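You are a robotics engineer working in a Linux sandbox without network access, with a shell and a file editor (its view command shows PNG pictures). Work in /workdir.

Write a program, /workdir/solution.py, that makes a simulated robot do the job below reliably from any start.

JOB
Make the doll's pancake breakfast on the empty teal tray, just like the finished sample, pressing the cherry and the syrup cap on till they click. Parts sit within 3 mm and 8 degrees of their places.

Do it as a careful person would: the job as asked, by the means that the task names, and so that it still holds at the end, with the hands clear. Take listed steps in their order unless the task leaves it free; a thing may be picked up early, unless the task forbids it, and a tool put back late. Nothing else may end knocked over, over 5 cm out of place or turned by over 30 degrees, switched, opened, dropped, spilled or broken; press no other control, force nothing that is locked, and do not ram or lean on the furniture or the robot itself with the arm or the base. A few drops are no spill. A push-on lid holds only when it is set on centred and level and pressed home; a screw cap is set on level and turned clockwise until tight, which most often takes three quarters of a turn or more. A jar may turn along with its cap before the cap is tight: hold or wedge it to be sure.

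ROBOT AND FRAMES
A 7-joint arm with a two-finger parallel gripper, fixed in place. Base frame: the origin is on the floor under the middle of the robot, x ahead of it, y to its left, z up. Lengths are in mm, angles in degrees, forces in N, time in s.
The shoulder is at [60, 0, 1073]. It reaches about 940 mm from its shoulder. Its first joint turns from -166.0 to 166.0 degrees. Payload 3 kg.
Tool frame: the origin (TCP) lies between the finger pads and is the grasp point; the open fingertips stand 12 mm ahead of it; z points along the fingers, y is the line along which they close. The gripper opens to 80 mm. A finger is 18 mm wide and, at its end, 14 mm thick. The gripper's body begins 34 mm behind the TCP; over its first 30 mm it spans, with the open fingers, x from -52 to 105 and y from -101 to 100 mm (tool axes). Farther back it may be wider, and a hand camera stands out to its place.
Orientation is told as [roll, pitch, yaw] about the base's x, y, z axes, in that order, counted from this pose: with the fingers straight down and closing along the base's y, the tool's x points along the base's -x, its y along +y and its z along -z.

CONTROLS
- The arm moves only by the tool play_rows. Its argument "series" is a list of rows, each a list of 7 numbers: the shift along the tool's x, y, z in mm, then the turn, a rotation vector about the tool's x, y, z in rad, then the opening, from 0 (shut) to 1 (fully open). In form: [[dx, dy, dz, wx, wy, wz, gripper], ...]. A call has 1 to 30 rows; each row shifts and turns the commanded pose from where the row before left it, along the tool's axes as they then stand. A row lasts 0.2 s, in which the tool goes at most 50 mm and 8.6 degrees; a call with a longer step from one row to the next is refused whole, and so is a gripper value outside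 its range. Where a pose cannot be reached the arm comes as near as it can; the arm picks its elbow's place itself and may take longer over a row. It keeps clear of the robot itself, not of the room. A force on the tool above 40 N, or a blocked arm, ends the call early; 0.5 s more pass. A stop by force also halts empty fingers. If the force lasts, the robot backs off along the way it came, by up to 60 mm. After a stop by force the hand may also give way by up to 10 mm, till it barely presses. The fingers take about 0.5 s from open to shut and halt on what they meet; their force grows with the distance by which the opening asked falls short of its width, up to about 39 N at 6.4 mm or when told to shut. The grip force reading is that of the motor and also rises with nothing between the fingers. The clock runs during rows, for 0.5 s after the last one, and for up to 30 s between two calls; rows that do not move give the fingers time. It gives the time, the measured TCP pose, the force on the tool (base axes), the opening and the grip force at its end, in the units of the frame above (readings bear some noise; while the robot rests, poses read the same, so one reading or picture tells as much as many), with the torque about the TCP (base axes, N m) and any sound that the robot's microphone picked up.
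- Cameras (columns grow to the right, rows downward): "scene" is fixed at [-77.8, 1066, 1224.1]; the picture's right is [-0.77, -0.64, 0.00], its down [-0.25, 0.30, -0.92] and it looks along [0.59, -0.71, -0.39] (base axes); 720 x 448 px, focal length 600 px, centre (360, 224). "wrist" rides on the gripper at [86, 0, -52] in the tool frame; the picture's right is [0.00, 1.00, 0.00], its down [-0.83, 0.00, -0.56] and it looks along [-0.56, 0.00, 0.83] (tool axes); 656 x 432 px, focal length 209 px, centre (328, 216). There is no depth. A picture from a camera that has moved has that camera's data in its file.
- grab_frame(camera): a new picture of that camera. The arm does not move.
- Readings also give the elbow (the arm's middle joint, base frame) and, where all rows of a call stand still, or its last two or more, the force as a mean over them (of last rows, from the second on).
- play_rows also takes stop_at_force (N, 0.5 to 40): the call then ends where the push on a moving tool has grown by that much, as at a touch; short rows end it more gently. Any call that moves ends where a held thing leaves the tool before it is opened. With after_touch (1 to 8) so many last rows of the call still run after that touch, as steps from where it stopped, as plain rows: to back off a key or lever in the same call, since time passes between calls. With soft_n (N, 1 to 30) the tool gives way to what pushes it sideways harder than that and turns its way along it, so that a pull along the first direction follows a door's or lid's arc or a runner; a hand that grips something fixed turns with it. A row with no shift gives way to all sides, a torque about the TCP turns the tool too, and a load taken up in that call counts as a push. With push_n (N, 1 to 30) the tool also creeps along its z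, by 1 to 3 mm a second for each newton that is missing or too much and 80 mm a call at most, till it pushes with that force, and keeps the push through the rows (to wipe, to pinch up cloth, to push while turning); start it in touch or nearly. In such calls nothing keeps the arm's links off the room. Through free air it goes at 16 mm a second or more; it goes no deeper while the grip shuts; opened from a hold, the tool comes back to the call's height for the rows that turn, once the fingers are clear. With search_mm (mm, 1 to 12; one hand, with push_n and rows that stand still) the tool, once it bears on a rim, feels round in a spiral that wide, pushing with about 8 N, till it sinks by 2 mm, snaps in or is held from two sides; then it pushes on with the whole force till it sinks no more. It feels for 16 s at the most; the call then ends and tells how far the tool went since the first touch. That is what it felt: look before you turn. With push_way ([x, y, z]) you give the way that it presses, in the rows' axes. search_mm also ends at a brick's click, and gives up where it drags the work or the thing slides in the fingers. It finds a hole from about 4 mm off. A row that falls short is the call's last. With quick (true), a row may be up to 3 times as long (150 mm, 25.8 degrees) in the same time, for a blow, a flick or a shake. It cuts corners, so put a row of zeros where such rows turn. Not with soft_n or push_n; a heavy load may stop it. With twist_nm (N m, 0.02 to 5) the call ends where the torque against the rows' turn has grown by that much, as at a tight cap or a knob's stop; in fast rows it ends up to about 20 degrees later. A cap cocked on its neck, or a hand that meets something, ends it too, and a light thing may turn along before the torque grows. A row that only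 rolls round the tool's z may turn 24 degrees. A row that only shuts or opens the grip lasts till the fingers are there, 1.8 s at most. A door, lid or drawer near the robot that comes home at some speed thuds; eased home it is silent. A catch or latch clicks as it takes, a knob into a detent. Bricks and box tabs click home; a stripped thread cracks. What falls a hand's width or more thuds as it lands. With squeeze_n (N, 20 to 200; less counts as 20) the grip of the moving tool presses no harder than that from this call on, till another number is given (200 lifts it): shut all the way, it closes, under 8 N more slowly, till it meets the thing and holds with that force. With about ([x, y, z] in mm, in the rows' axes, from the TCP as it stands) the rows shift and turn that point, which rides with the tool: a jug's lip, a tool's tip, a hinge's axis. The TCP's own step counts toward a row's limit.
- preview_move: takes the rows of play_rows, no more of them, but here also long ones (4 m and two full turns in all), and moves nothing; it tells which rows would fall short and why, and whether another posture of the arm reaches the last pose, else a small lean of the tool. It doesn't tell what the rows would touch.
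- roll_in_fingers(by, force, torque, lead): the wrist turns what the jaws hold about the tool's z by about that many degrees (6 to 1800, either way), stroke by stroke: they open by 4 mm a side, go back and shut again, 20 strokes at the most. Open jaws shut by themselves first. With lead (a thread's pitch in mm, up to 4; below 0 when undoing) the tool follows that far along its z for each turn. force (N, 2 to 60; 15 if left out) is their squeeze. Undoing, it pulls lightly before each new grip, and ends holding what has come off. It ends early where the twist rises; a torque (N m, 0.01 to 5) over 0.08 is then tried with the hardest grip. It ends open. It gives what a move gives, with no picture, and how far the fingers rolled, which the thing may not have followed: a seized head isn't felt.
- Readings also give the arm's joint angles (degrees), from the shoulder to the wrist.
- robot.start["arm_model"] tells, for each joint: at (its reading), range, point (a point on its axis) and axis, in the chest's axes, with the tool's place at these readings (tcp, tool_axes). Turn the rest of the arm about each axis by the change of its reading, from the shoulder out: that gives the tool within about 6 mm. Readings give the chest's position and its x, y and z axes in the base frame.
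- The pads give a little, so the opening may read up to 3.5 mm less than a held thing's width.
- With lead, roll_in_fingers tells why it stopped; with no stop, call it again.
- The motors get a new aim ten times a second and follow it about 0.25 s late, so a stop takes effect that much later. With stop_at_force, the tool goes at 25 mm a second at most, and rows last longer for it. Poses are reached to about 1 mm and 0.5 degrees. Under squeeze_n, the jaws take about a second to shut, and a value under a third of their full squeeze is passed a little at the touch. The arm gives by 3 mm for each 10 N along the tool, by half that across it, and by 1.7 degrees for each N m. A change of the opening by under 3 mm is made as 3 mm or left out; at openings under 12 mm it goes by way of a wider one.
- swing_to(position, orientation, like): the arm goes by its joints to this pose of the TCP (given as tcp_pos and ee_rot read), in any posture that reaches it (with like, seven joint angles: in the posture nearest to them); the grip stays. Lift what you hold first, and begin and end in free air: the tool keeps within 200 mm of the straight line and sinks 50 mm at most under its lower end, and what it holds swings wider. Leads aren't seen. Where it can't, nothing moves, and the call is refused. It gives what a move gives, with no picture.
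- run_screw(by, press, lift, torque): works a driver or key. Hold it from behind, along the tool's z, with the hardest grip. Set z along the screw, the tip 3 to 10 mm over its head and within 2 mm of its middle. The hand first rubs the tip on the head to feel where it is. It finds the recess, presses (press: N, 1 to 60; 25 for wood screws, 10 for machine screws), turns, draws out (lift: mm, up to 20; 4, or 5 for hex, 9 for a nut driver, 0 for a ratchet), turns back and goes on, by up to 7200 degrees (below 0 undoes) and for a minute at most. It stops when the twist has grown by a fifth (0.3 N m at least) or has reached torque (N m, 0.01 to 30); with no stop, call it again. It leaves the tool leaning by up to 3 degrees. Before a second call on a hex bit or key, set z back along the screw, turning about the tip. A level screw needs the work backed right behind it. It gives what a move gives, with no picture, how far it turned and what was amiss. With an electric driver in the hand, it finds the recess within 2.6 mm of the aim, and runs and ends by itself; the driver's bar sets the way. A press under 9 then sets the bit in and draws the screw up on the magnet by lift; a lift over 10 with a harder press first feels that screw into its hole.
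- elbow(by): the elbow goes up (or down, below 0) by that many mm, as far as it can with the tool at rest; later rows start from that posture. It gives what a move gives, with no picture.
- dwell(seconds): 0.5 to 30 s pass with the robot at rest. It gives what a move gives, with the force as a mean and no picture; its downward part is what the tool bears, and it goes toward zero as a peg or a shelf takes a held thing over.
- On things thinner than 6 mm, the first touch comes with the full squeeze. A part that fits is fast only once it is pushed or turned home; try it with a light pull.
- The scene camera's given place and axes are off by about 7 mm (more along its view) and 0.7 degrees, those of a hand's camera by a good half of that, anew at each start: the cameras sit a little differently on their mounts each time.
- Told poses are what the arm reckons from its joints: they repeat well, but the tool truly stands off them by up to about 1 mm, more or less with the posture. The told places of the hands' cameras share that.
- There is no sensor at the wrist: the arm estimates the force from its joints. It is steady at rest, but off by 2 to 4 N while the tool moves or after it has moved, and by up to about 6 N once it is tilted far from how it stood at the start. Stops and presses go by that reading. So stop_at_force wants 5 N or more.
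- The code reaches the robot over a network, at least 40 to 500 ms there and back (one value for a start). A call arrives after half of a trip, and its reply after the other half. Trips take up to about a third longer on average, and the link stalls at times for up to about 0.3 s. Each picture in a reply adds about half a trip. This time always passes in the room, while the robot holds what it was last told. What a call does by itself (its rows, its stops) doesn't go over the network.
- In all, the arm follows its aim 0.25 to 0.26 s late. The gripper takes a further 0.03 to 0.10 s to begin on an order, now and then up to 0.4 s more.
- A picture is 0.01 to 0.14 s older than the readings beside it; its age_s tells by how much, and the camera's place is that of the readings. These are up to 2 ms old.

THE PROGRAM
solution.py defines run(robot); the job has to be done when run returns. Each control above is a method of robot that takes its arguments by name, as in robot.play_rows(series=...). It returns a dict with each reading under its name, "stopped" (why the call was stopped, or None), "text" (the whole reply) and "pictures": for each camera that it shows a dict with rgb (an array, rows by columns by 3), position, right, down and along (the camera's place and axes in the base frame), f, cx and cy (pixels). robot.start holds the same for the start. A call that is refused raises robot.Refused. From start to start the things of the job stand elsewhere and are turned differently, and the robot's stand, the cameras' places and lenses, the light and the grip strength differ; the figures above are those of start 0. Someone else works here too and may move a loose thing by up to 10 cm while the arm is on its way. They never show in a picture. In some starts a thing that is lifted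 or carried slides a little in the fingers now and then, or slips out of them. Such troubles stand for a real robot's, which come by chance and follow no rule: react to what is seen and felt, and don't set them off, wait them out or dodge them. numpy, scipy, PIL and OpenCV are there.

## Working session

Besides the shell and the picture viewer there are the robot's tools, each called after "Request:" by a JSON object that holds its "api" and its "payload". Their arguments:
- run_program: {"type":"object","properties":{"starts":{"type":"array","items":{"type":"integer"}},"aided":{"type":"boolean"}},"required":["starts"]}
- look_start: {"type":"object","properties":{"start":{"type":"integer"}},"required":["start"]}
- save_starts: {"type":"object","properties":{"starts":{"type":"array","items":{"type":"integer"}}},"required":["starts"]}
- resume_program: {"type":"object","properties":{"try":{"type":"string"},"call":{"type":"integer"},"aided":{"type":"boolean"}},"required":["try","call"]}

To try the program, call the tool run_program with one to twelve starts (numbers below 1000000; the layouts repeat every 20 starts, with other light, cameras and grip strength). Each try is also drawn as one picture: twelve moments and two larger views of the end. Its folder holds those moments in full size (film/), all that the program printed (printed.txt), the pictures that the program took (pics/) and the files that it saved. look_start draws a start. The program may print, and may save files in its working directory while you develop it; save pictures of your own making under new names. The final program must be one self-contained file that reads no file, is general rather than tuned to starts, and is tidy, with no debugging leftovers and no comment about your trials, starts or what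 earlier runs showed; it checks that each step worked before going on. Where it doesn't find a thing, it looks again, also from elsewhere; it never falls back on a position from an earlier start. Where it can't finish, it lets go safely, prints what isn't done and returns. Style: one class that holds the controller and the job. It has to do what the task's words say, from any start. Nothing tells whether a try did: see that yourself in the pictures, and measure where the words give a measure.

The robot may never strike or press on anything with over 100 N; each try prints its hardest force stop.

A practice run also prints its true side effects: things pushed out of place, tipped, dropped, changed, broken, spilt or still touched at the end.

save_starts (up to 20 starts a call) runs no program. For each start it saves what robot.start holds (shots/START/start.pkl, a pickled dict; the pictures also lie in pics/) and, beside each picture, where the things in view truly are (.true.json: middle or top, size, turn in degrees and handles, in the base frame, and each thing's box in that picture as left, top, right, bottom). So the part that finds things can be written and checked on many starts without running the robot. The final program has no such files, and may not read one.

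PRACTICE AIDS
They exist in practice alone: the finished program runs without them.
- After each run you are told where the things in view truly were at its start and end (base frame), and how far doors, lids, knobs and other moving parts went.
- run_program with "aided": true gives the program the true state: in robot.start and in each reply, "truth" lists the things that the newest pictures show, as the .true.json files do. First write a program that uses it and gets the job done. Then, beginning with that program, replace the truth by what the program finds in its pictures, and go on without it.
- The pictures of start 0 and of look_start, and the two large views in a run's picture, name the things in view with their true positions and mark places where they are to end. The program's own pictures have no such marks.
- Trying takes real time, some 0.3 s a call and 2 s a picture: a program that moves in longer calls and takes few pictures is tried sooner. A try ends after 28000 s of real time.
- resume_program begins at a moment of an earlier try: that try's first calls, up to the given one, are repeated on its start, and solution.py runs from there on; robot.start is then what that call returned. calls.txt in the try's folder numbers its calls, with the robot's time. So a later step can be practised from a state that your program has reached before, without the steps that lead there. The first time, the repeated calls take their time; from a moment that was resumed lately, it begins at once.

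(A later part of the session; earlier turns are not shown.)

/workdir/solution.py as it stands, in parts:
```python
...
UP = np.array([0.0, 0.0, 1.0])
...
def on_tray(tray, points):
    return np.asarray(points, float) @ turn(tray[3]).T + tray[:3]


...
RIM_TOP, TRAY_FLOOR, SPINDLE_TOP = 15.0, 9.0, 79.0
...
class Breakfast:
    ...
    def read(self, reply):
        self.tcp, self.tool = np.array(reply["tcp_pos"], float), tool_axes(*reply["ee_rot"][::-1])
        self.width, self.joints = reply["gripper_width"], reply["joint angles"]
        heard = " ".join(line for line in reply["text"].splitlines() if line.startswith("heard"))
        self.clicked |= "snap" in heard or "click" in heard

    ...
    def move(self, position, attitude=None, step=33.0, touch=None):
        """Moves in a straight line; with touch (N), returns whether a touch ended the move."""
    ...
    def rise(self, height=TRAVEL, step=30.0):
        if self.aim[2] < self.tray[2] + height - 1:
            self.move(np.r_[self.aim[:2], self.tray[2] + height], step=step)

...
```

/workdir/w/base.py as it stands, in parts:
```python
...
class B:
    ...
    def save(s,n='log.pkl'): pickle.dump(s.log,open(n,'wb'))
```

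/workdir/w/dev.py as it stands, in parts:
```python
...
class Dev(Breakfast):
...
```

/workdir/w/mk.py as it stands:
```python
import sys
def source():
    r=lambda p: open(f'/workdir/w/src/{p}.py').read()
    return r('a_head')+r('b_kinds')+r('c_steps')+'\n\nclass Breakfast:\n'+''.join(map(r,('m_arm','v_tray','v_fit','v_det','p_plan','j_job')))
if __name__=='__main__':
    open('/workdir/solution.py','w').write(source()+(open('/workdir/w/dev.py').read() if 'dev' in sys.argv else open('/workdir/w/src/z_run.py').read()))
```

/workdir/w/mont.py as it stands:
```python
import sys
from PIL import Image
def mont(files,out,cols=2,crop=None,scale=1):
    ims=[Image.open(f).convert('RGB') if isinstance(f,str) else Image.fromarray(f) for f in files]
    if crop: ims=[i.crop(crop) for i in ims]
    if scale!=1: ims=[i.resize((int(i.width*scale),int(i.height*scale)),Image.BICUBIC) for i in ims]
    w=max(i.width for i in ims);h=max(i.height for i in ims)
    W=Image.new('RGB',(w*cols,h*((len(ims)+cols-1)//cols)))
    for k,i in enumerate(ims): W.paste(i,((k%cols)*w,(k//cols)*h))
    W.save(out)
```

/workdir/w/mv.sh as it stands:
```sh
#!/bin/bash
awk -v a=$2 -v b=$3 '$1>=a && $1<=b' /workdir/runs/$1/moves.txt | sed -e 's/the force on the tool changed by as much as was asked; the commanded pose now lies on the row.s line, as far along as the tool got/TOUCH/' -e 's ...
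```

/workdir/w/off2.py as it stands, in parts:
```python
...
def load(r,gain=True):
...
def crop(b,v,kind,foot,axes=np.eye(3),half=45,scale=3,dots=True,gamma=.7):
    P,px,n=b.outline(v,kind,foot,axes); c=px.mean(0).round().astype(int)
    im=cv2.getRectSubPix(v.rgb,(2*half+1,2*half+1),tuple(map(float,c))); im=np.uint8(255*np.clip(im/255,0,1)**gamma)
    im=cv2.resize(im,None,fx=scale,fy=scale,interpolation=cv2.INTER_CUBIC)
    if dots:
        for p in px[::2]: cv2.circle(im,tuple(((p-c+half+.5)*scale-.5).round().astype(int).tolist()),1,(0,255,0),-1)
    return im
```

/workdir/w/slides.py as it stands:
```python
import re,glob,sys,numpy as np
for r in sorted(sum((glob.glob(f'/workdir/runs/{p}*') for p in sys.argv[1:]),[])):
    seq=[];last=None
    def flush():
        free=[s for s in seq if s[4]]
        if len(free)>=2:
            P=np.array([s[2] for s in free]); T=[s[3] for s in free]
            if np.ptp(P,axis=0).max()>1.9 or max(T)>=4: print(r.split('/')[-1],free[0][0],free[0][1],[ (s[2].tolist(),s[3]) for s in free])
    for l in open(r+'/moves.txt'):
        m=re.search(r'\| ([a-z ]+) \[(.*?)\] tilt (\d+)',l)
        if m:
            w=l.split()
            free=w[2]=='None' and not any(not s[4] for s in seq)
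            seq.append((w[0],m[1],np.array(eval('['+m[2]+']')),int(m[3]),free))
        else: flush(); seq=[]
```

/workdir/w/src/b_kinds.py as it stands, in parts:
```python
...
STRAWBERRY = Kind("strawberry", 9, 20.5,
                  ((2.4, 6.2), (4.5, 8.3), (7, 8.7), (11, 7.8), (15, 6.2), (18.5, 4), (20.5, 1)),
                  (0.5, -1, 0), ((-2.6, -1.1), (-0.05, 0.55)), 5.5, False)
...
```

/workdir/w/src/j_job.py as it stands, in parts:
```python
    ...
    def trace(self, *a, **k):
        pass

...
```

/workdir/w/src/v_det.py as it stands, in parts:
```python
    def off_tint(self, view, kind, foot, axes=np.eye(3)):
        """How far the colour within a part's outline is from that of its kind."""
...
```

Request:
{"api": "run_program", "payload": {"starts": [269,206,122,1004,1017,1035,1058,1079], "aided": true}}

```text
start 269: the program ran to its end; ended at 741 s after 383 calls; force stops 0; side effects: none; picture: runs/021_start269/film.png
truly, at the start (base frame, mm): doll breakfast tray middle [488.0, 403.0, 799.0], turned -45.0 degrees; large foam pancake middle [300.0, 430.0, 764.0], turned -65.0 degrees; large foam pancake middle [810.0, 163.0, 764.0], turned -72.0 degrees; medium foam pancake middle [616.0, 254.0, 764.0], turned 43.0 degrees; medium foam pancake middle [375.0, 281.0, 764.0], turned -102.0 degrees; small foam pancake middle [722.0, 41.0, 764.0], turned 147.0 degrees; small foam pancake middle [474.0, 213.0, 764.0], turned 19.0 degrees; foam cream swirl middle [351.0, 365.0, 765.0], turned -83.0 degrees; toy strawberry middle [539.0, 192.0, 770.0], turned -136.0 degrees; toy strawberry middle [446.0, 295.0, 770.0], turned -20.0 degrees; toy strawberry middle [649.0, 216.0, 770.0], turned -22.0 degrees; doll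 egg cup middle [594.0, 105.0, 770.0], turned -23.0 degrees; toy egg middle [661.0, 131.0, 771.0], turned 67.0 degrees; toy juice tumbler middle [593.0, 193.0, 776.0], turned -134.0 degrees; toy syrup bottle middle [693.0, 266.0, 781.0], turned 64.0 degrees; toy cherry middle [184.0, 523.0, 768.0], turned 93.0 degrees
truly, at the end (base frame, mm): doll breakfast tray middle [488.0, 403.0, 799.0], turned -45.0 degrees; large foam pancake middle [449.0, 442.0, 785.0], turned -45.0 degrees; large foam pancake middle [449.0, 442.0, 777.0], turned -8.0 degrees; medium foam pancake middle [449.0, 442.0, 801.0], turned 102.0 degrees; medium foam pancake middle [449.0, 442.0, 793.0], turned -79.0 degrees; small foam pancake middle [449.0, 442.0, 809.0], turned -136.0 degrees; small foam pancake middle [449.0, 442.0, 817.0], turned 91.0 degrees; foam cream swirl middle [449.0, 442.0, 826.0], turned -56.0 degrees; toy strawberry middle [492.0, 339.0, 781.0], turned 105.0 degrees; toy strawberry middle [517.0, 313.0, 781.0], turned -175.0 degrees; toy strawberry middle [466.0, 364.0, 781.0], turned 112.0 degrees; doll egg cup middle [526.0, 369.0, 779.0], turned -50.0 degrees; toy egg middle [525.0, 368.0, 791.0], turned -16.0 degrees; toy juice tumbler middle [576.0, 372.0, 785.0], turned 148.0 degrees; toy syrup bottle middle [528.0, 420.0, 790.0], turned -47.0 degrees; toy cherry middle [449.0, 442.0, 840.0], turned 99.0 degrees
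The breakfast is made.
JUDGE [] 1.2 t=740 pics=100

start 206: the program ran to its end; ended at 773 s after 421 calls; force stops 0; side effects: none; picture: runs/021_start206/film.png
truly, at the start (base frame, mm): doll breakfast tray middle [577.0, 470.0, 799.0], turned -45.0 degrees; large foam pancake middle [417.0, 555.0, 764.0], turned -45.0 degrees; large foam pancake middle [748.0, 187.0, 764.0], turned -45.0 degrees; medium foam pancake middle [766.0, 279.0, 764.0], turned -114.0 degrees; medium foam pancake middle [415.0, 409.0, 764.0], turned -44.0 degrees; small foam pancake middle [878.0, 243.0, 764.0], turned 39.0 degrees; small foam pancake middle [689.0, 338.0, 764.0], turned -99.0 degrees; foam cream swirl middle [517.0, 370.0, 765.0], turned 55.0 degrees; toy strawberry middle [642.0, 290.0, 770.0], turned -8.0 degrees; toy strawberry middle [510.0, 600.0, 770.0], turned -14.0 degrees; toy strawberry middle [683.0, 227.0, 770.0], turned -44.0 degrees; doll egg cup middle [535.0, 273.0, 770.0], turned 32.0 degrees; toy egg middle [483.0, 284.0, 771.0], turned 101.0 degrees; toy juice tumbler middle [896.0, 181.0, 776.0], turned -34.0 degrees; toy syrup bottle middle [700.0, 149.0, 781.0], turned -168.0 degrees; toy cherry middle [464.0, 619.0, 768.0], turned -171.0 degrees
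truly, at the end (base frame, mm): doll breakfast tray middle [577.0, 471.0, 799.0], turned -45.0 degrees; large foam pancake middle [538.0, 510.0, 785.0], turned -20.0 degrees; large foam pancake middle [538.0, 510.0, 777.0], turned 17.0 degrees; medium foam pancake middle [538.0, 510.0, 793.0], turned -54.0 degrees; medium foam pancake middle [538.0, 509.0, 801.0], turned -15.0 degrees; small foam pancake middle [539.0, 510.0, 809.0], turned -36.0 degrees; small foam pancake middle [539.0, 510.0, 817.0], turned -50.0 degrees; foam cream swirl middle [539.0, 510.0, 826.0], turned 100.0 degrees; toy strawberry middle [581.0, 407.0, 781.0], turned -141.0 degrees; toy strawberry middle [606.0, 381.0, 781.0], turned -152.0 degrees; toy strawberry middle [555.0, 432.0, 781.0], turned 113.0 degrees; doll egg cup middle [613.0, 437.0, 779.0], turned -15.0 degrees; toy egg middle [614.0, 437.0, 791.0], turned -34.0 degrees; toy juice tumbler middle [664.0, 440.0, 785.0], turned 86.0 degrees; toy syrup bottle middle [617.0, 489.0, 790.0], turned -44.0 degrees; toy cherry middle [538.0, 509.0, 840.0], turned 170.0 degrees
the egg slipped out
The breakfast is made.
JUDGE [] 1.3 t=772 pics=113

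start 122: the program ran to its end; ended at 710 s after 417 calls; force stops 0; side effects: none; picture: runs/021_start122/film.png
truly, at the start (base frame, mm): doll breakfast tray middle [488.0, 332.0, 799.0], turned -45.0 degrees; large foam pancake middle [361.0, 435.0, 764.0], turned -46.0 degrees; large foam pancake middle [701.0, 56.0, 764.0], turned -134.0 degrees; medium foam pancake middle [767.0, 104.0, 764.0], turned -141.0 degrees; medium foam pancake middle [305.0, 315.0, 764.0], turned -75.0 degrees; small foam pancake middle [548.0, 163.0, 764.0], turned 120.0 degrees; small foam pancake middle [433.0, 185.0, 764.0], turned -110.0 degrees; foam cream swirl middle [377.0, 297.0, 765.0], turned 64.0 degrees; toy strawberry middle [378.0, 222.0, 770.0], turned 109.0 degrees; toy strawberry middle [597.0, 139.0, 770.0], turned -43.0 degrees; toy strawberry middle [426.0, 256.0, 770.0], turned -138.0 degrees; doll egg cup middle [636.0, 70.0, 770.0], turned 134.0 degrees; toy egg middle [557.0, 43.0, 771.0], turned -128.0 degrees; toy juice tumbler middle [713.0, 181.0, 776.0], turned -150.0 degrees; toy syrup bottle middle [798.0, 13.0, 781.0], turned -165.0 degrees; toy cherry middle [186.0, 378.0, 768.0], turned -124.0 degrees
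truly, at the end (base frame, mm): doll breakfast tray middle [488.0, 333.0, 799.0], turned -45.0 degrees; large foam pancake middle [450.0, 372.0, 785.0], turned -11.0 degrees; large foam pancake middle [449.0, 372.0, 777.0], turned -70.0 degrees; medium foam pancake middle [450.0, 372.0, 793.0], turned -71.0 degrees; medium foam pancake middle [449.0, 372.0, 801.0], turned -47.0 degrees; small foam pancake middle [450.0, 372.0, 817.0], turned -170.0 degrees; small foam pancake middle [449.0, 372.0, 809.0], turned -58.0 degrees; foam cream swirl middle [449.0, 372.0, 826.0], turned 114.0 degrees; toy strawberry middle [517.0, 243.0, 781.0], turned -1.0 degrees; toy strawberry middle [466.0, 294.0, 781.0], turned 152.0 degrees; toy strawberry middle [491.0, 269.0, 781.0], turned 103.0 degrees; doll egg cup middle [525.0, 298.0, 779.0], turned 114.0 degrees; toy egg middle [525.0, 299.0, 791.0], turned 150.0 degrees; toy juice tumbler middle [576.0, 302.0, 785.0], turned 134.0 degrees; toy syrup bottle middle [528.0, 350.0, 790.0], turned -46.0 degrees; toy cherry middle [449.0, 372.0, 840.0], turned -122.0 degrees
the strawberry does not show clearly
The breakfast is made.
JUDGE [] 1.1 t=709 pics=102

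start 1004: the program ran to its end; ended at 806 s after 455 calls; force stops 0; side effects: none; picture: runs/021_start1004/film.png
truly, at the start (base frame, mm): doll breakfast tray middle [382.0, 438.0, 799.0], turned -45.0 degrees; large foam pancake middle [300.0, 583.0, 764.0], turned -30.0 degrees; large foam pancake middle [619.0, 45.0, 764.0], turned 35.0 degrees; medium foam pancake middle [377.0, 229.0, 764.0], turned 138.0 degrees; medium foam pancake middle [214.0, 505.0, 764.0], turned 54.0 degrees; small foam pancake middle [517.0, 331.0, 764.0], turned -69.0 degrees; small foam pancake middle [446.0, 172.0, 764.0], turned 36.0 degrees; foam cream swirl middle [198.0, 384.0, 765.0], turned -79.0 degrees; toy strawberry middle [453.0, 271.0, 770.0], turned -35.0 degrees; toy strawberry middle [273.0, 309.0, 770.0], turned 144.0 degrees; toy strawberry middle [253.0, 409.0, 770.0], turned 52.0 degrees; doll egg cup middle [650.0, 257.0, 770.0], turned -177.0 degrees; toy egg middle [683.0, 182.0, 771.0], turned 34.0 degrees; toy juice tumbler middle [547.0, 202.0, 776.0], turned 3.0 degrees; toy syrup bottle middle [678.0, 92.0, 781.0], turned -76.0 degrees; toy cherry middle [145.0, 482.0, 768.0], turned -87.0 degrees
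truly, at the end (base frame, mm): doll breakfast tray middle [382.0, 439.0, 799.0], turned -45.0 degrees; large foam pancake middle [343.0, 477.0, 785.0], turned -12.0 degrees; large foam pancake middle [343.0, 477.0, 777.0], turned 110.0 degrees; medium foam pancake middle [343.0, 478.0, 801.0], turned -168.0 degrees; medium foam pancake middle [343.0, 478.0, 793.0], turned 58.0 degrees; small foam pancake middle [343.0, 478.0, 817.0], turned -14.0 degrees; small foam pancake middle [343.0, 478.0, 809.0], turned 97.0 degrees; foam cream swirl middle [343.0, 477.0, 826.0], turned -73.0 degrees; toy strawberry middle [360.0, 400.0, 781.0], turned 114.0 degrees; toy strawberry middle [411.0, 348.0, 781.0], turned -6.0 degrees; toy strawberry middle [385.0, 374.0, 781.0], turned -99.0 degrees; doll egg cup middle [419.0, 405.0, 779.0], turned 142.0 degrees; toy egg middle [419.0, 405.0, 791.0], turned -59.0 degrees; toy juice tumbler middle [469.0, 408.0, 785.0], turned -80.0 degrees; toy syrup bottle middle [421.0, 456.0, 790.0], turned -46.0 degrees; toy cherry middle [343.0, 477.0, 840.0], turned -84.0 degrees
the bottle's label faces the wrong way
the egg cup does not show clearly
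The breakfast is made.
JUDGE [] 1.3 t=806 pics=118

start 1017: the program ran to its end; ended at 732 s after 412 calls; force stops 0; side effects: none; picture: runs/021_start1017/film.png
truly, at the start (base frame, mm): doll breakfast tray middle [488.0, 474.0, 799.0], turned -45.0 degrees; large foam pancake middle [336.0, 434.0, 764.0], turned -132.0 degrees; large foam pancake middle [742.0, 276.0, 764.0], turned -144.0 degrees; medium foam pancake middle [830.0, 201.0, 764.0], turned 55.0 degrees; medium foam pancake middle [285.0, 484.0, 764.0], turned -47.0 degrees; small foam pancake middle [752.0, 125.0, 764.0], turned 18.0 degrees; small foam pancake middle [566.0, 190.0, 764.0], turned -76.0 degrees; foam cream swirl middle [355.0, 361.0, 765.0], turned 40.0 degrees; toy strawberry middle [457.0, 355.0, 770.0], turned 163.0 degrees; toy strawberry middle [522.0, 270.0, 770.0], turned -177.0 degrees; toy strawberry middle [496.0, 332.0, 770.0], turned 168.0 degrees; doll egg cup middle [642.0, 185.0, 770.0], turned -23.0 degrees; toy egg middle [704.0, 189.0, 771.0], turned 44.0 degrees; toy juice tumbler middle [667.0, 320.0, 776.0], turned 104.0 degrees; toy syrup bottle middle [638.0, 247.0, 781.0], turned 37.0 degrees; toy cherry middle [332.0, 525.0, 768.0], turned 101.0 degrees
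truly, at the end (base frame, mm): doll breakfast tray middle [488.0, 474.0, 799.0], turned -45.0 degrees; large foam pancake middle [449.0, 513.0, 785.0], turned -106.0 degrees; large foam pancake middle [449.0, 513.0, 777.0], turned -84.0 degrees; medium foam pancake middle [449.0, 513.0, 801.0], turned 47.0 degrees; medium foam pancake middle [449.0, 513.0, 793.0], turned -31.0 degrees; small foam pancake middle [449.0, 513.0, 809.0], turned 84.0 degrees; small foam pancake middle [449.0, 513.0, 817.0], turned -15.0 degrees; foam cream swirl middle [449.0, 513.0, 826.0], turned 83.0 degrees; toy strawberry middle [465.0, 435.0, 781.0], turned -60.0 degrees; toy strawberry middle [517.0, 384.0, 781.0], turned 58.0 degrees; toy strawberry middle [492.0, 410.0, 781.0], turned 34.0 degrees; doll egg cup middle [525.0, 440.0, 779.0], turned -56.0 degrees; toy egg middle [525.0, 440.0, 791.0], turned -49.0 degrees; toy juice tumbler middle [576.0, 443.0, 785.0], turned 17.0 degrees; toy syrup bottle middle [528.0, 492.0, 790.0], turned -45.0 degrees; toy cherry middle [449.0, 513.0, 840.0], turned 110.0 degrees
the strawberry does not show clearly
The breakfast is made.
JUDGE [] 1.2 t=732 pics=112

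start 1035: the program ran to its end; ended at 637 s after 389 calls; force stops 0; side effects: none; picture: runs/021_start1035/film.png
truly, at the start (base frame, mm): doll breakfast tray middle [541.0, 488.0, 799.0], turned -43.0 degrees; large foam pancake middle [402.0, 585.0, 764.0], turned 177.0 degrees; large foam pancake middle [702.0, 234.0, 764.0], turned -5.0 degrees; medium foam pancake middle [743.0, 362.0, 764.0], turned 161.0 degrees; medium foam pancake middle [338.0, 506.0, 764.0], turned 22.0 degrees; small foam pancake middle [739.0, 143.0, 764.0], turned -132.0 degrees; small foam pancake middle [680.0, 406.0, 764.0], turned 71.0 degrees; foam cream swirl middle [375.0, 435.0, 765.0], turned -92.0 degrees; toy strawberry middle [520.0, 356.0, 770.0], turned -61.0 degrees; toy strawberry middle [646.0, 163.0, 770.0], turned 94.0 degrees; toy strawberry middle [417.0, 390.0, 770.0], turned -118.0 degrees; doll egg cup middle [545.0, 306.0, 770.0], turned 91.0 degrees; toy egg middle [794.0, 287.0, 771.0], turned 50.0 degrees; toy juice tumbler middle [590.0, 260.0, 776.0], turned -135.0 degrees; toy syrup bottle middle [782.0, 179.0, 781.0], turned 82.0 degrees; toy cherry middle [444.0, 430.0, 768.0], turned -153.0 degrees
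truly, at the end (base frame, mm): doll breakfast tray middle [541.0, 488.0, 799.0], turned -43.0 degrees; large foam pancake middle [501.0, 526.0, 785.0], turned -161.0 degrees; large foam pancake middle [501.0, 526.0, 777.0], turned 56.0 degrees; medium foam pancake middle [501.0, 526.0, 801.0], turned -148.0 degrees; medium foam pancake middle [501.0, 526.0, 793.0], turned 47.0 degrees; small foam pancake middle [501.0, 526.0, 809.0], turned -68.0 degrees; small foam pancake middle [501.0, 526.0, 817.0], turned 117.0 degrees; foam cream swirl middle [501.0, 527.0, 826.0], turned -64.0 degrees; toy strawberry middle [573.0, 400.0, 781.0], turned 159.0 degrees; toy strawberry middle [520.0, 449.0, 781.0], turned -123.0 degrees; toy strawberry middle [546.0, 424.0, 781.0], turned 106.0 degrees; doll egg cup middle [579.0, 456.0, 779.0], turned 145.0 degrees; toy egg middle [579.0, 456.0, 791.0], turned -136.0 degrees; toy juice tumbler middle [630.0, 459.0, 785.0], turned 143.0 degrees; toy syrup bottle middle [580.0, 507.0, 790.0], turned -41.0 degrees; toy cherry middle [501.0, 526.0, 840.0], turned -116.0 degrees
The breakfast is made.
JUDGE [] 1.5 t=636 pics=100

start 1058: the program ran to its end; ended at 727 s after 422 calls; force stops 1, the hardest at 40 N; side effects: none; picture: runs/021_start1058/film.png
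truly, at the start (base frame, mm): doll breakfast tray middle [346.0, 474.0, 799.0], turned -45.0 degrees; large foam pancake middle [206.0, 568.0, 764.0], turned -39.0 degrees; large foam pancake middle [382.0, 245.0, 764.0], turned -72.0 degrees; medium foam pancake middle [507.0, 239.0, 764.0], turned -174.0 degrees; medium foam pancake middle [138.0, 499.0, 764.0], turned -45.0 degrees; small foam pancake middle [652.0, 173.0, 764.0], turned 46.0 degrees; small foam pancake middle [574.0, 302.0, 764.0], turned 63.0 degrees; foam cream swirl middle [233.0, 415.0, 765.0], turned 81.0 degrees; toy strawberry middle [188.0, 485.0, 770.0], turned 37.0 degrees; toy strawberry middle [272.0, 383.0, 770.0], turned 130.0 degrees; toy strawberry middle [187.0, 376.0, 770.0], turned -150.0 degrees; doll egg cup middle [452.0, 301.0, 770.0], turned 55.0 degrees; toy egg middle [513.0, 64.0, 771.0], turned 109.0 degrees; toy juice tumbler middle [338.0, 340.0, 776.0], turned 169.0 degrees; toy syrup bottle middle [478.0, 397.0, 781.0], turned -39.0 degrees; toy cherry middle [40.0, 606.0, 768.0], turned 75.0 degrees
truly, at the end (base frame, mm): doll breakfast tray middle [346.0, 474.0, 799.0], turned -45.0 degrees; large foam pancake middle [307.0, 513.0, 785.0], turned -40.0 degrees; large foam pancake middle [307.0, 513.0, 777.0], turned -34.0 degrees; medium foam pancake middle [307.0, 513.0, 793.0], turned -136.0 degrees; medium foam pancake middle [308.0, 513.0, 801.0], turned -38.0 degrees; small foam pancake middle [308.0, 513.0, 817.0], turned 115.0 degrees; small foam pancake middle [307.0, 513.0, 809.0], turned 111.0 degrees; foam cream swirl middle [308.0, 513.0, 826.0], turned 77.0 degrees; toy strawberry middle [375.0, 384.0, 781.0], turned 160.0 degrees; toy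 strawberry middle [325.0, 436.0, 781.0], turned -107.0 degrees; toy strawberry middle [350.0, 410.0, 781.0], turned 54.0 degrees; doll egg cup middle [383.0, 441.0, 779.0], turned 103.0 degrees; toy egg middle [383.0, 441.0, 791.0], turned 25.0 degrees; toy juice tumbler middle [435.0, 442.0, 785.0], turned 74.0 degrees; toy syrup bottle middle [386.0, 492.0, 790.0], turned -44.0 degrees; toy cherry middle [308.0, 513.0, 840.0], turned 60.0 degrees
something stands too near the strawberry
The breakfast is made.
JUDGE [] 1.9 t=727 pics=102

start 1079: the program ran to its end; ended at 716 s after 433 calls; force stops 0; side effects: none; picture: runs/021_start1079/film.png
truly, at the start (base frame, mm): doll breakfast tray middle [453.0, 297.0, 799.0], turned -45.0 degrees; large foam pancake middle [328.0, 412.0, 764.0], turned -28.0 degrees; large foam pancake middle [674.0, 102.0, 764.0], turned -179.0 degrees; medium foam pancake middle [426.0, 142.0, 764.0], turned 157.0 degrees; medium foam pancake middle [276.0, 341.0, 764.0], turned -47.0 degrees; small foam pancake middle [598.0, 76.0, 764.0], turned 133.0 degrees; small foam pancake middle [566.0, -31.0, 764.0], turned 60.0 degrees; foam cream swirl middle [344.0, 194.0, 765.0], turned 62.0 degrees; toy strawberry middle [648.0, 183.0, 770.0], turned 116.0 degrees; toy strawberry middle [556.0, 126.0, 770.0], turned 178.0 degrees; toy strawberry middle [366.0, 238.0, 770.0], turned 168.0 degrees; doll egg cup middle [486.0, 22.0, 770.0], turned -89.0 degrees; toy egg middle [523.0, 60.0, 771.0], turned -142.0 degrees; toy juice tumbler middle [589.0, 235.0, 776.0], turned 143.0 degrees; toy syrup bottle middle [655.0, -44.0, 781.0], turned 32.0 degrees; toy cherry middle [391.0, 442.0, 768.0], turned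 169.0 degrees
truly, at the end (base frame, mm): doll breakfast tray middle [452.0, 298.0, 799.0], turned -45.0 degrees; large foam pancake middle [413.0, 337.0, 785.0], turned -3.0 degrees; large foam pancake middle [413.0, 336.0, 777.0], turned -103.0 degrees; medium foam pancake middle [413.0, 337.0, 801.0], turned -135.0 degrees; medium foam pancake middle [413.0, 337.0, 793.0], turned -26.0 degrees; small foam pancake middle [413.0, 337.0, 817.0], turned -147.0 degrees; small foam pancake middle [413.0, 337.0, 809.0], turned 134.0 degrees; foam cream swirl middle [413.0, 337.0, 826.0], turned -135.0 degrees; toy strawberry middle [430.0, 259.0, 781.0], turned -84.0 degrees; toy strawberry middle [481.0, 208.0, 781.0], turned 43.0 degrees; toy strawberry middle [456.0, 234.0, 781.0], turned 35.0 degrees; doll egg cup middle [489.0, 265.0, 779.0], turned 70.0 degrees; toy egg middle [489.0, 264.0, 791.0], turned 132.0 degrees; toy juice tumbler middle [539.0, 266.0, 785.0], turned 8.0 degrees; toy syrup bottle middle [492.0, 314.0, 790.0], turned -48.0 degrees; toy cherry middle [413.0, 337.0, 840.0], turned 139.0 degrees
the fingers missed the medium pancake
the medium pancake is not where it was seen
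the cream slid in the fingers
The breakfast is made.
JUDGE [] 1.3 t=715 pics=115
```

```bash
cd /workdir/runs; cat > ../w/inc.sh <<'E'
#!/bin/bash
for r in "$@"; do grep -q trouble $r/trace.txt || continue; echo "== $r"; grep -B${B:-2} -A${A:-1} "trouble" $r/trace.txt | grep -v -E "^--|labelfit" | cut -c1-${C:-170}; done
E
chmod +x ../w/inc.sh; ../w/inc.sh 021*; grep -h felt 021*/trace.txt | tr '\n' ' '; echo; n=$(grep -m1 "passed its limit" 021_start1058/moves.txt | cut -d' ' -f1); ../w/mv.sh 021_start1058 $((n-2)) $((n+1)); n=$(grep -m1 "egg slipped" 021_start206/trace.txt | cut -d' ' -f1 | tr -d '['); ../w/mv.sh 021_start206 $((n-6)) $((n+1));  python ../w/slides.py 021 | cut -c1-200
```

```text
== 021_start1004
[60 p24 t132] label error=5.70 shown=0.85
[60 p24 t132] trouble text=the bottle's label faces the wrong way
[170 p50 t318] grasp kind=egg cup at=[651.0,256.6,760.2] score=0.73 room=44.08 att=(68.45,0)
[177 p52 t330] near foot=[650.3,256.7,760.2] kind=egg cup scores=(0.88,-2.53)
[177 p52 t330] trouble text=the egg cup does not show clearly
[198 p62 t365] survey cpu=23.23 n=11 samples=([-339.8,15.8,0.5]) clutter=63 loose=((syrup ca,1.00,[55,-161]),(large pa,0.99,[446,-109]),(egg,0.96,[394,32]),(cream,0.95,[-
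== 021_start1017
[81 p29 t163] grasp kind=strawberry at=[523.0,269.0,760.4] score=0.67 room=36.53 att=(75.15,0)
[88 p31 t173] near foot=[523.2,269.0,760.4] kind=strawberry scores=(0.96,-0.07)
[88 p31 t173] trouble text=the strawberry does not show clearly
[89 p31 t176] grasp kind=strawberry at=[457.8,354.2,760.4] score=0.59 room=10.54 att=(91.67,0)
== 021_start1058
[125 p39 t239] grasp kind=strawberry at=[188.3,485.5,760.7] score=0.67 room=10.26 att=(135.19,0)
[131 p41 t251] near foot=[188.7,485.4,760.8] kind=strawberry scores=(0.54,0.85)
[131 p41 t251] trouble text=something stands too near the strawberry
[132 p41 t254] grasp kind=strawberry at=[188.7,485.4,760.8] score=0.73 room=7.87 att=(185.14,0)
== 021_start1079
[250 p71 t434] grasp kind=medium pancake at=[425.3,140.9,760.1] score=0.97 room=30.15 att=(66.08,0)
[256 p73 t441] near foot=[426.0,141.4,760.2] kind=medium pancake scores=(1.00,1.00)
[260 p73 t450] trouble text=the fingers missed the medium pancake
[261 p73 t452] grasp kind=medium pancake at=[426.0,141.4,760.2] score=1.00 room=20.26 att=(96.10,0)
[266 p75 t457] trouble text=the medium pancake is not where it was seen
[267 p75 t460] grasp kind=medium pancake at=[276.6,340.3,760.0] score=0.88 room=11.82 att=(107.52,0)
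[359 p98 t596] picked yaw=None foot=[-0.1,-0.0,13.6] seen=(-1.32,0.74) w=17.80
[362 p99 t601] hover step=cream plan={cost=-9.06 room=2.59 lift=1.00 attitude=(128.55,0)} tray=[0.0,-0.1,-0.4,0.1] marks=129 seen=(4.17,0.57) slide=5.48
[362 p99 t601] trouble text=the cream slid in the fingers
[369 p99 t617] grasp kind=cream at=[343.7,193.4,760.1] score=0.50 room=17.15 att=(109.26,0)
== 021_start122
[83 p29 t171] grasp kind=strawberry at=[377.8,221.4,760.3] score=0.78 room=18.07 att=(79.84,0)
[90 p31 t181] near foot=[377.8,221.3,760.3] kind=strawberry scores=(0.92,0.16)
[90 p31 t181] trouble text=the strawberry does not show clearly
[91 p31 t184] grasp kind=strawberry at=[597.2,138.9,760.4] score=0.69 room=10.09 att=(29.49,0)
== 021_start206
[173 p51 t335] near foot=[482.4,283.7,760.7] kind=egg scores=(1.00,1.00)
[178 p52 t343] picked yaw=None foot=[1.0,-0.0,26.0] seen=(-0.59,0.80) w=11.30
[179 p52 t345] trouble text=the egg slipped out
[200 p62 t377] survey cpu=31.38 n=11 samples=([-348.5,-87.9,6.2]) clutter=41 loose=((large pa,1.00,[322,-80]),(medium p,1.00,[269,-2]),(large pa,1.00,[-173,-54]),(small p
[252 p74 t484] felt error=-0.13 [224 p68 t426] felt error=-0.24 [208 p56 t368] felt error=-0.57 [216 p58 t396] felt error=-0.58 [216 p63 t379] felt error=-0.02 [209 p58 t373] felt error=-1.30 [232 p69 t464] felt error=-0.56 [199 p56 t405] felt error=-0.77 
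213 4 6.0 389.6 [382.9,245.4,779.4] [0.0,-0.1,82.4] [0.0,2.5,1.2] 62.1 0.1 q -14.3 
214 6 6.0 391.6 [382.2,245.4,775.1] [0.0,-0.1,82.4] [-1.6,1.5,1.8] 62.1 0.0 q -13.3 
215 20 5 394.3 [382.5,245.2,772.6] [-0.1,-0.1,82.4] [-0.8,1.2,1.2] 62.1 0.2 q -12.7 stopped in row 10: the force on the tool passed its limit at 40 N 
216 4 395.9 [382.5,245.3,776.3] [-0.1,-0.1,82.4] [0.8,1.4,0.4] 62.1 0.0 q -13.5 
174 2 337.2 [482.1,284.4,801.5] [0.0,0.3,78.7] [0.9,-0.3,0.1] 27.3 0.0 q -3.7 
175 5 6.0 338.9 [482.2,284.2,789.9] [0.0,0.2,78.7] [0.3,-0.2,1.5] 27.3 0.0 q -3.4 
176 7 6.0 341.0 [482.1,284.0,784.2] [0.0,0.2,79.2] [1.4,-0.1,1.2] 27.3 0.0 q -3.2 
177 3 343.4 [482.2,284.6,786.7] [0.1,-0.3,79.2] [0.4,0.9,5.0] 11.3 19.2 q -2.6 
179 4 345.1 [482.5,283.8,813.8] [0.0,-0.4,79.2] [0.5,0.0,0.4] 0.0 30.7 q -2.8 stopped in row 3: the held thing left the tool; the commanded pose is now the measured one | egg [-0.4,2.7,42.8] tilt 0 yaw 108.0
180 4 346.6 [482.0,283.5,880.9] [-0.1,0.2,78.7] [0.2,0.1,-0.5] 0.0 30.6 q -3.4 
021_start1058 241 large pancake [([-1.5, 0.4, 8.8], 1), ([-1.5, 1.2, 12.4], 0), ([-1.3, 0.7, 12.3], 0)]
021_start1079 380 cream [([0.3, 0.3, 8.1], 3), ([0.5, -0.2, 7.9], 4), ([-0.4, -0.7, 7.6], 4)]
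021_start206 73 tumbler [([-5.4, -0.5, 10.0], 0), ([-6.0, 0.7, 10.4], 0), ([-4.2, 0.2, 10.5], 0), ([-4.0, 0.4, 10.9], 0), ([-4.6, 0.3, 10.5], 0)]
```

```bash
cd /workdir/runs; for r in 021*; do n=$(grep -A3 "grasp kind=egg at" $r/trace.txt | grep -m1 picked | cut -d' ' -f1 | tr -d '['); ../w/mv.sh $r $((n-2)) $((n-1)) 90 | tr '\n' '|'; grep felt $r/trace.txt | cut -d' ' -f5; done; ../w/mv.sh 021_start1058 238 247; grep -A1 "^\[24[0-9] .*hover" 021_start1058/trace.txt | cut -c1-200; grep -h hover 021*/trace.txt | python -c "
import sys,re,collections
D=collections.defaultdict(list)
for l in sys.stdin:
    m=re.search(r'step=(.*?) plan.*seen=\((.*?),(.*?)\) slide=(.*)',l); D[m[1]].append((float(m[4]),float(m[3])))
for k,v in D.items(): print(k,[a for a,b in v if abs(a)>1.3],'share',min(b for a,b in v))
"; cd ../w; cat > u13.py <<'E'
from off2 import *
ims=[]
for r,i,f in (('021_start1017',30,[523.2,269.0,760.4]),('021_start122',30,[377.8,221.3,760.3])):
    b,V,d=load(r)
    for j in (i-1,i):
        v=V(j); ims.append(crop(b,v,STRAWBERRY,np.array(f),half=40,scale=4)); print(r,j,b.off_tint(v,STRAWBERRY,np.array(f)),[t['centre'] for t in v.meta['truth'] if 'straw' in t['name']])
Image.fromarray(np.hstack(ims)).save('a.png')
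E
python u13.py
```

```text
229 6 6.0 440.5 [683.0,181.0,784.0] [-0.1,0.0,61.2] [-1.5,1.2,2.3] 25.7 0.1 q -17.0 |230 3 442.0 [683.0,181.0,784.1] [-0.1,0.0,61.2] [-1.4,1.2,2.3] 13.3 23.3 q -17.0 |error=-0.13
202 6 6.0 386.8 [704.2,188.6,783.8] [0.1,0.1,61.2] [0.0,4.7,4.2] 25.7 0.1 q 5.0 |203 3 388.5 [704.2,188.7,783.9] [0.1,0.1,61.6] [0.4,4.2,3.6] 13.4 22.2 q 5.1 |error=-0.24
184 6 6.0 325.9 [794.0,287.4,785.1] [0.0,9.9,141.2] [-0.9,2.7,3.5] 27.2 0.1 q 11.3 |185 3 327.7 [794.1,287.4,785.2] [0.0,9.9,141.2] [-0.9,2.7,3.6] 13.0 20.7 q 11.3 |error=-0.57
193 6 6.0 353.7 [513.2,64.2,784.3] [0.0,0.2,53.2] [1.3,2.1,-1.2] 25.5 0.2 q -22.9 |194 3 355.2 [513.1,64.3,784.3] [0.0,0.2,52.7] [1.5,1.5,0.1] 13.3 24.0 q -22.9 |error=-0.58
193 7 6.0 342.8 [522.9,59.4,784.0] [0.0,-0.1,52.2] [-0.6,-1.3,-0.5] 27.4 0.0 q -13.0 |194 3 344.6 [522.9,59.4,784.1] [0.0,-0.1,52.2] [-0.7,-1.3,-0.6] 13.3 19.6 q -13.0 |error=-0.02
186 6 6.0 332.4 [557.5,42.7,783.7] [0.3,-0.1,49.9] [-1.2,-0.6,1.2] 25.7 0.1 q -16.5 |187 3 334.2 [557.5,42.7,783.7] [0.2,-0.1,49.9] [-1.2,-0.5,1.2] 13.3 19.1 q -16.5 |error=-1.30
176 7 6.0 341.0 [482.1,284.0,784.2] [0.0,0.2,79.2] [1.4,-0.1,1.2] 27.3 0.0 q -3.2 |177 3 343.4 [482.2,284.6,786.7] [0.1,-0.3,79.2] [0.4,0.9,5.0] 11.3 19.2 q -2.6 |error=-0.56
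176 6 6.0 359.0 [660.8,131.1,783.5] [-0.1,0.0,57.2] [-0.2,0.8,1.9] 27.4 0.0 q -9.0 |177 3 361.1 [660.8,130.6,783.7] [0.3,-0.2,57.2] [0.3,0.0,1.5] 13.3 19.1 q -8.8 |error=-0.77
238 7 6.0 431.0 [207.0,568.8,773.9] [0.1,0.0,120.8] [-0.8,2.4,-1.0] 62.7 0.1 q -4.8 
239 3 432.6 [207.0,568.9,773.9] [0.1,0.0,120.8] [-0.9,2.3,-1.0] 36.7 22.1 q -4.8 
241 8 435.8 [207.1,567.9,866.8] [0.0,-0.1,120.7] [0.1,2.1,-3.3] 36.1 21.5 q -6.7 | large pancake [-1.5,0.4,8.8] tilt 1 yaw -45.0
242 6 437.8 [307.8,513.4,866.4] [-0.2,0.0,123.9] [0.0,0.0,-0.7] 35.9 21.0 q -9.4 | large pancake [-1.5,1.2,12.4] tilt 0 yaw -41.0
244 4 439.8 [307.3,513.3,858.3] [-0.2,0.0,124.3] [-1.6,0.3,-0.4] 35.9 20.9 q -9.0 | large pancake [-1.3,0.7,12.3] tilt 0 yaw -41.0
245 30 6.0 442.1 [308.2,512.6,851.5] [-0.1,0.0,124.3] [0.3,1.0,-0.5] 35.9 21.1 q -8.7 stopped in row 8: TOUCH | large pancake [-1.0,0.8,12.5] tilt 0 yaw -41.0
246 30 6.0 443.5 [308.1,512.7,851.6] [-0.2,0.0,124.3] [0.6,1.3,-0.1] 35.6 21.0 q -8.7 stopped in row 3: TOUCH | large pancake [-0.9,0.8,12.6] tilt 0 yaw -41.0
247 3 444.9 [307.6,513.2,855.1] [0.4,0.0,124.3] [0.1,1.6,-1.3] 35.9 20.8 q -8.6 | large pancake [-1.6,0.8,12.1] tilt 0 yaw -41.0
[243 p65 t438] hover step=large pancake plan={cost=-3.06 room=2.52 lift=13.00 attitude=(124.21,0)} tray=[0.0,0.1,-0.1,-0.0] marks=141 seen=(0.37,0.91) slide=2.10
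[246 p65 t444] down left=57.02 clicked=False
syrup bottle [] share 0.7
tumbler [1.65] share 0.8
strawberry [1.56, 1.69] share 0.56
egg cup [] share 0.47
egg [] share 0.63
large pancake [-1.31, 2.1, 2.0] share 0.68
medium pancake [] share 0.7
small pancake [] share 0.63
cream [5.48] share 0.51
cherry [1.99, 1.61] share 0.64
syrup cap [] share 0.53
021_start1017 29 0.0 [[457.0, 355.0, 770.0], [522.0, 270.0, 770.0], [496.0, 332.0, 770.0]]
021_start1017 30 0.11254344582557678 [[457.0, 355.0, 770.0], [470.0, 308.0, 770.0], [496.0, 332.0, 770.0]]
021_start122 29 0.0 [[378.0, 222.0, 770.0], [597.0, 139.0, 770.0], [426.0, 256.0, 770.0]]
021_start122 30 0.01665387153625497 [[353.0, 280.0, 770.0], [597.0, 139.0, 770.0], [426.0, 256.0, 770.0]]
```

View /workdir/w/a.png

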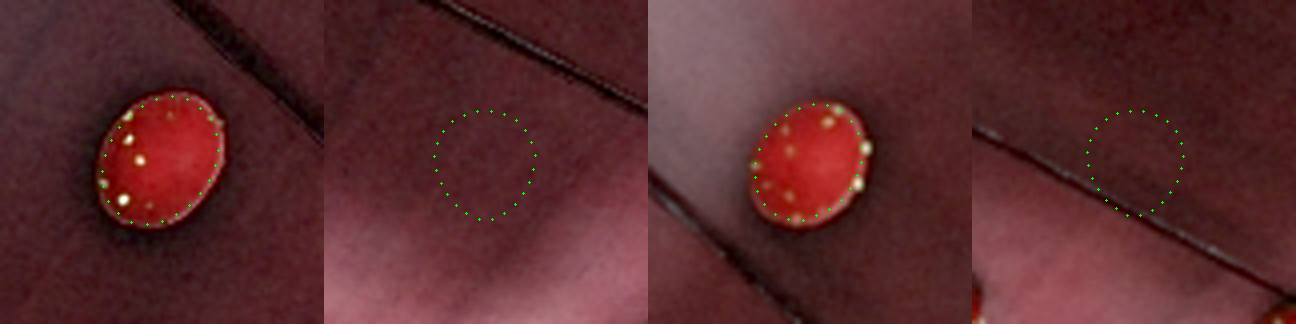

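```bash
cd /workdir/w; cat > mkx.py <<'E'
"""python mkx.py RUN EXP.py : solution = source + dev + experiment, with the calibration of RUN inlined"""
import sys,pickle,numpy as np, mk
d=pickle.load(open(f'/workdir/runs/{sys.argv[1]}/log.pkl','rb'))
st={k:np.round(np.array(d[k],float),3).tolist() for k in ('mount','gain','tray','samples','clutter')}
open('/workdir/solution.py','w').write(mk.source()+open('dev.py').read()+f'''
STATE={st!r}
def resumed(robot):
    if 'arm_model' not in robot.start: robot.start['arm_model']=dict(point=[[60,0,0]]*2)
    b=Dev(robot); b.opening=b.width
    b.mount=np.array(STATE['mount']); b.gain=np.float32(STATE['gain']); b.tray=np.array(STATE['tray']); b.samples=[np.array(x) for x in STATE['samples']]; b.clutter=np.array(STATE['clutter']).reshape(-1,3)
    return b
'''+open(sys.argv[2]).read())
E
cat > x1.py <<'E'
def run(robot):
    b=resumed(robot)
    b.opening=0
    spot=on_tray(b.tray,(85,-3,TRAY_FLOOR+12))
    b.move(spot+110*UP,(b.tray[3],0))
    for k in range(16):
        b.move(spot+10*UP)
        t=b.move(spot-4*UP,step=(0.5,1.0)[k%2],touch=5)
        print(t,b.tcp[2],end='; ')
    b.rise()
E
python mkx.py 021_start1058 x1.py; sed -n 36,38p ../runs/021_start1058/calls.txt
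```

```text
36 66.0 s play_rows
37 66.2 s grab_frame
38 92.9 s elbow
```

Request:
{"api": "resume_program", "payload": {"try": "021_start1058", "call": 36, "aided": true}}

```text
start 1058: the program ran to its end; ended at 169 s after 35 calls; force stops 0; side effects: none; picture: runs/022_start1058/film.png
truly, at the start (base frame, mm): doll breakfast tray middle [346.0, 474.0, 799.0], turned -45.0 degrees; large foam pancake middle [206.0, 568.0, 764.0], turned -39.0 degrees; large foam pancake middle [382.0, 245.0, 764.0], turned -72.0 degrees; medium foam pancake middle [507.0, 239.0, 764.0], turned -174.0 degrees; medium foam pancake middle [138.0, 499.0, 764.0], turned -45.0 degrees; small foam pancake middle [652.0, 173.0, 764.0], turned 46.0 degrees; small foam pancake middle [574.0, 302.0, 764.0], turned 63.0 degrees; foam cream swirl middle [233.0, 415.0, 765.0], turned 81.0 degrees; toy strawberry middle [188.0, 485.0, 770.0], turned 37.0 degrees; toy strawberry middle [272.0, 383.0, 770.0], turned 130.0 degrees; toy strawberry middle [187.0, 376.0, 770.0], turned -150.0 degrees; doll egg cup middle [452.0, 301.0, 770.0], turned 55.0 degrees; toy egg middle [513.0, 64.0, 771.0], turned 109.0 degrees; toy juice tumbler middle [338.0, 340.0, 776.0], turned 169.0 degrees; toy syrup bottle middle [478.0, 397.0, 781.0], turned -39.0 degrees; toy cherry middle [40.0, 606.0, 768.0], turned 75.0 degrees
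truly, at the end (base frame, mm): doll breakfast tray middle [346.0, 474.0, 799.0], turned -45.0 degrees; large foam pancake middle [206.0, 568.0, 764.0], turned -39.0 degrees; large foam pancake middle [382.0, 245.0, 764.0], turned -72.0 degrees; medium foam pancake middle [507.0, 239.0, 764.0], turned -174.0 degrees; medium foam pancake middle [138.0, 499.0, 764.0], turned -45.0 degrees; small foam pancake middle [652.0, 173.0, 764.0], turned 46.0 degrees; small foam pancake middle [574.0, 302.0, 764.0], turned 63.0 degrees; foam cream swirl middle [233.0, 415.0, 765.0], turned 81.0 degrees; toy strawberry middle [188.0, 485.0, 770.0], turned 37.0 degrees; toy strawberry middle [272.0, 383.0, 770.0], turned 130.0 degrees; toy strawberry middle [187.0, 376.0, 770.0], turned -150.0 degrees; doll egg cup middle [452.0, 301.0, 770.0], turned 55.0 degrees; toy egg middle [513.0, 64.0, 771.0], turned 109.0 degrees; toy juice tumbler middle [338.0, 340.0, 776.0], turned 169.0 degrees; toy syrup bottle middle [478.0, 397.0, 781.0], turned -39.0 degrees; toy cherry middle [40.0, 606.0, 768.0], turned 75.0 degrees
True 781.4; True 781.5; True 781.8; True 781.5; True 781.4; True 781.4; True 781.4; True 781.5; True 781.3; True 781.5; True 781.5; True 781.3; True 781.5; True 781.6; True 781.5; True 781.4;
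```

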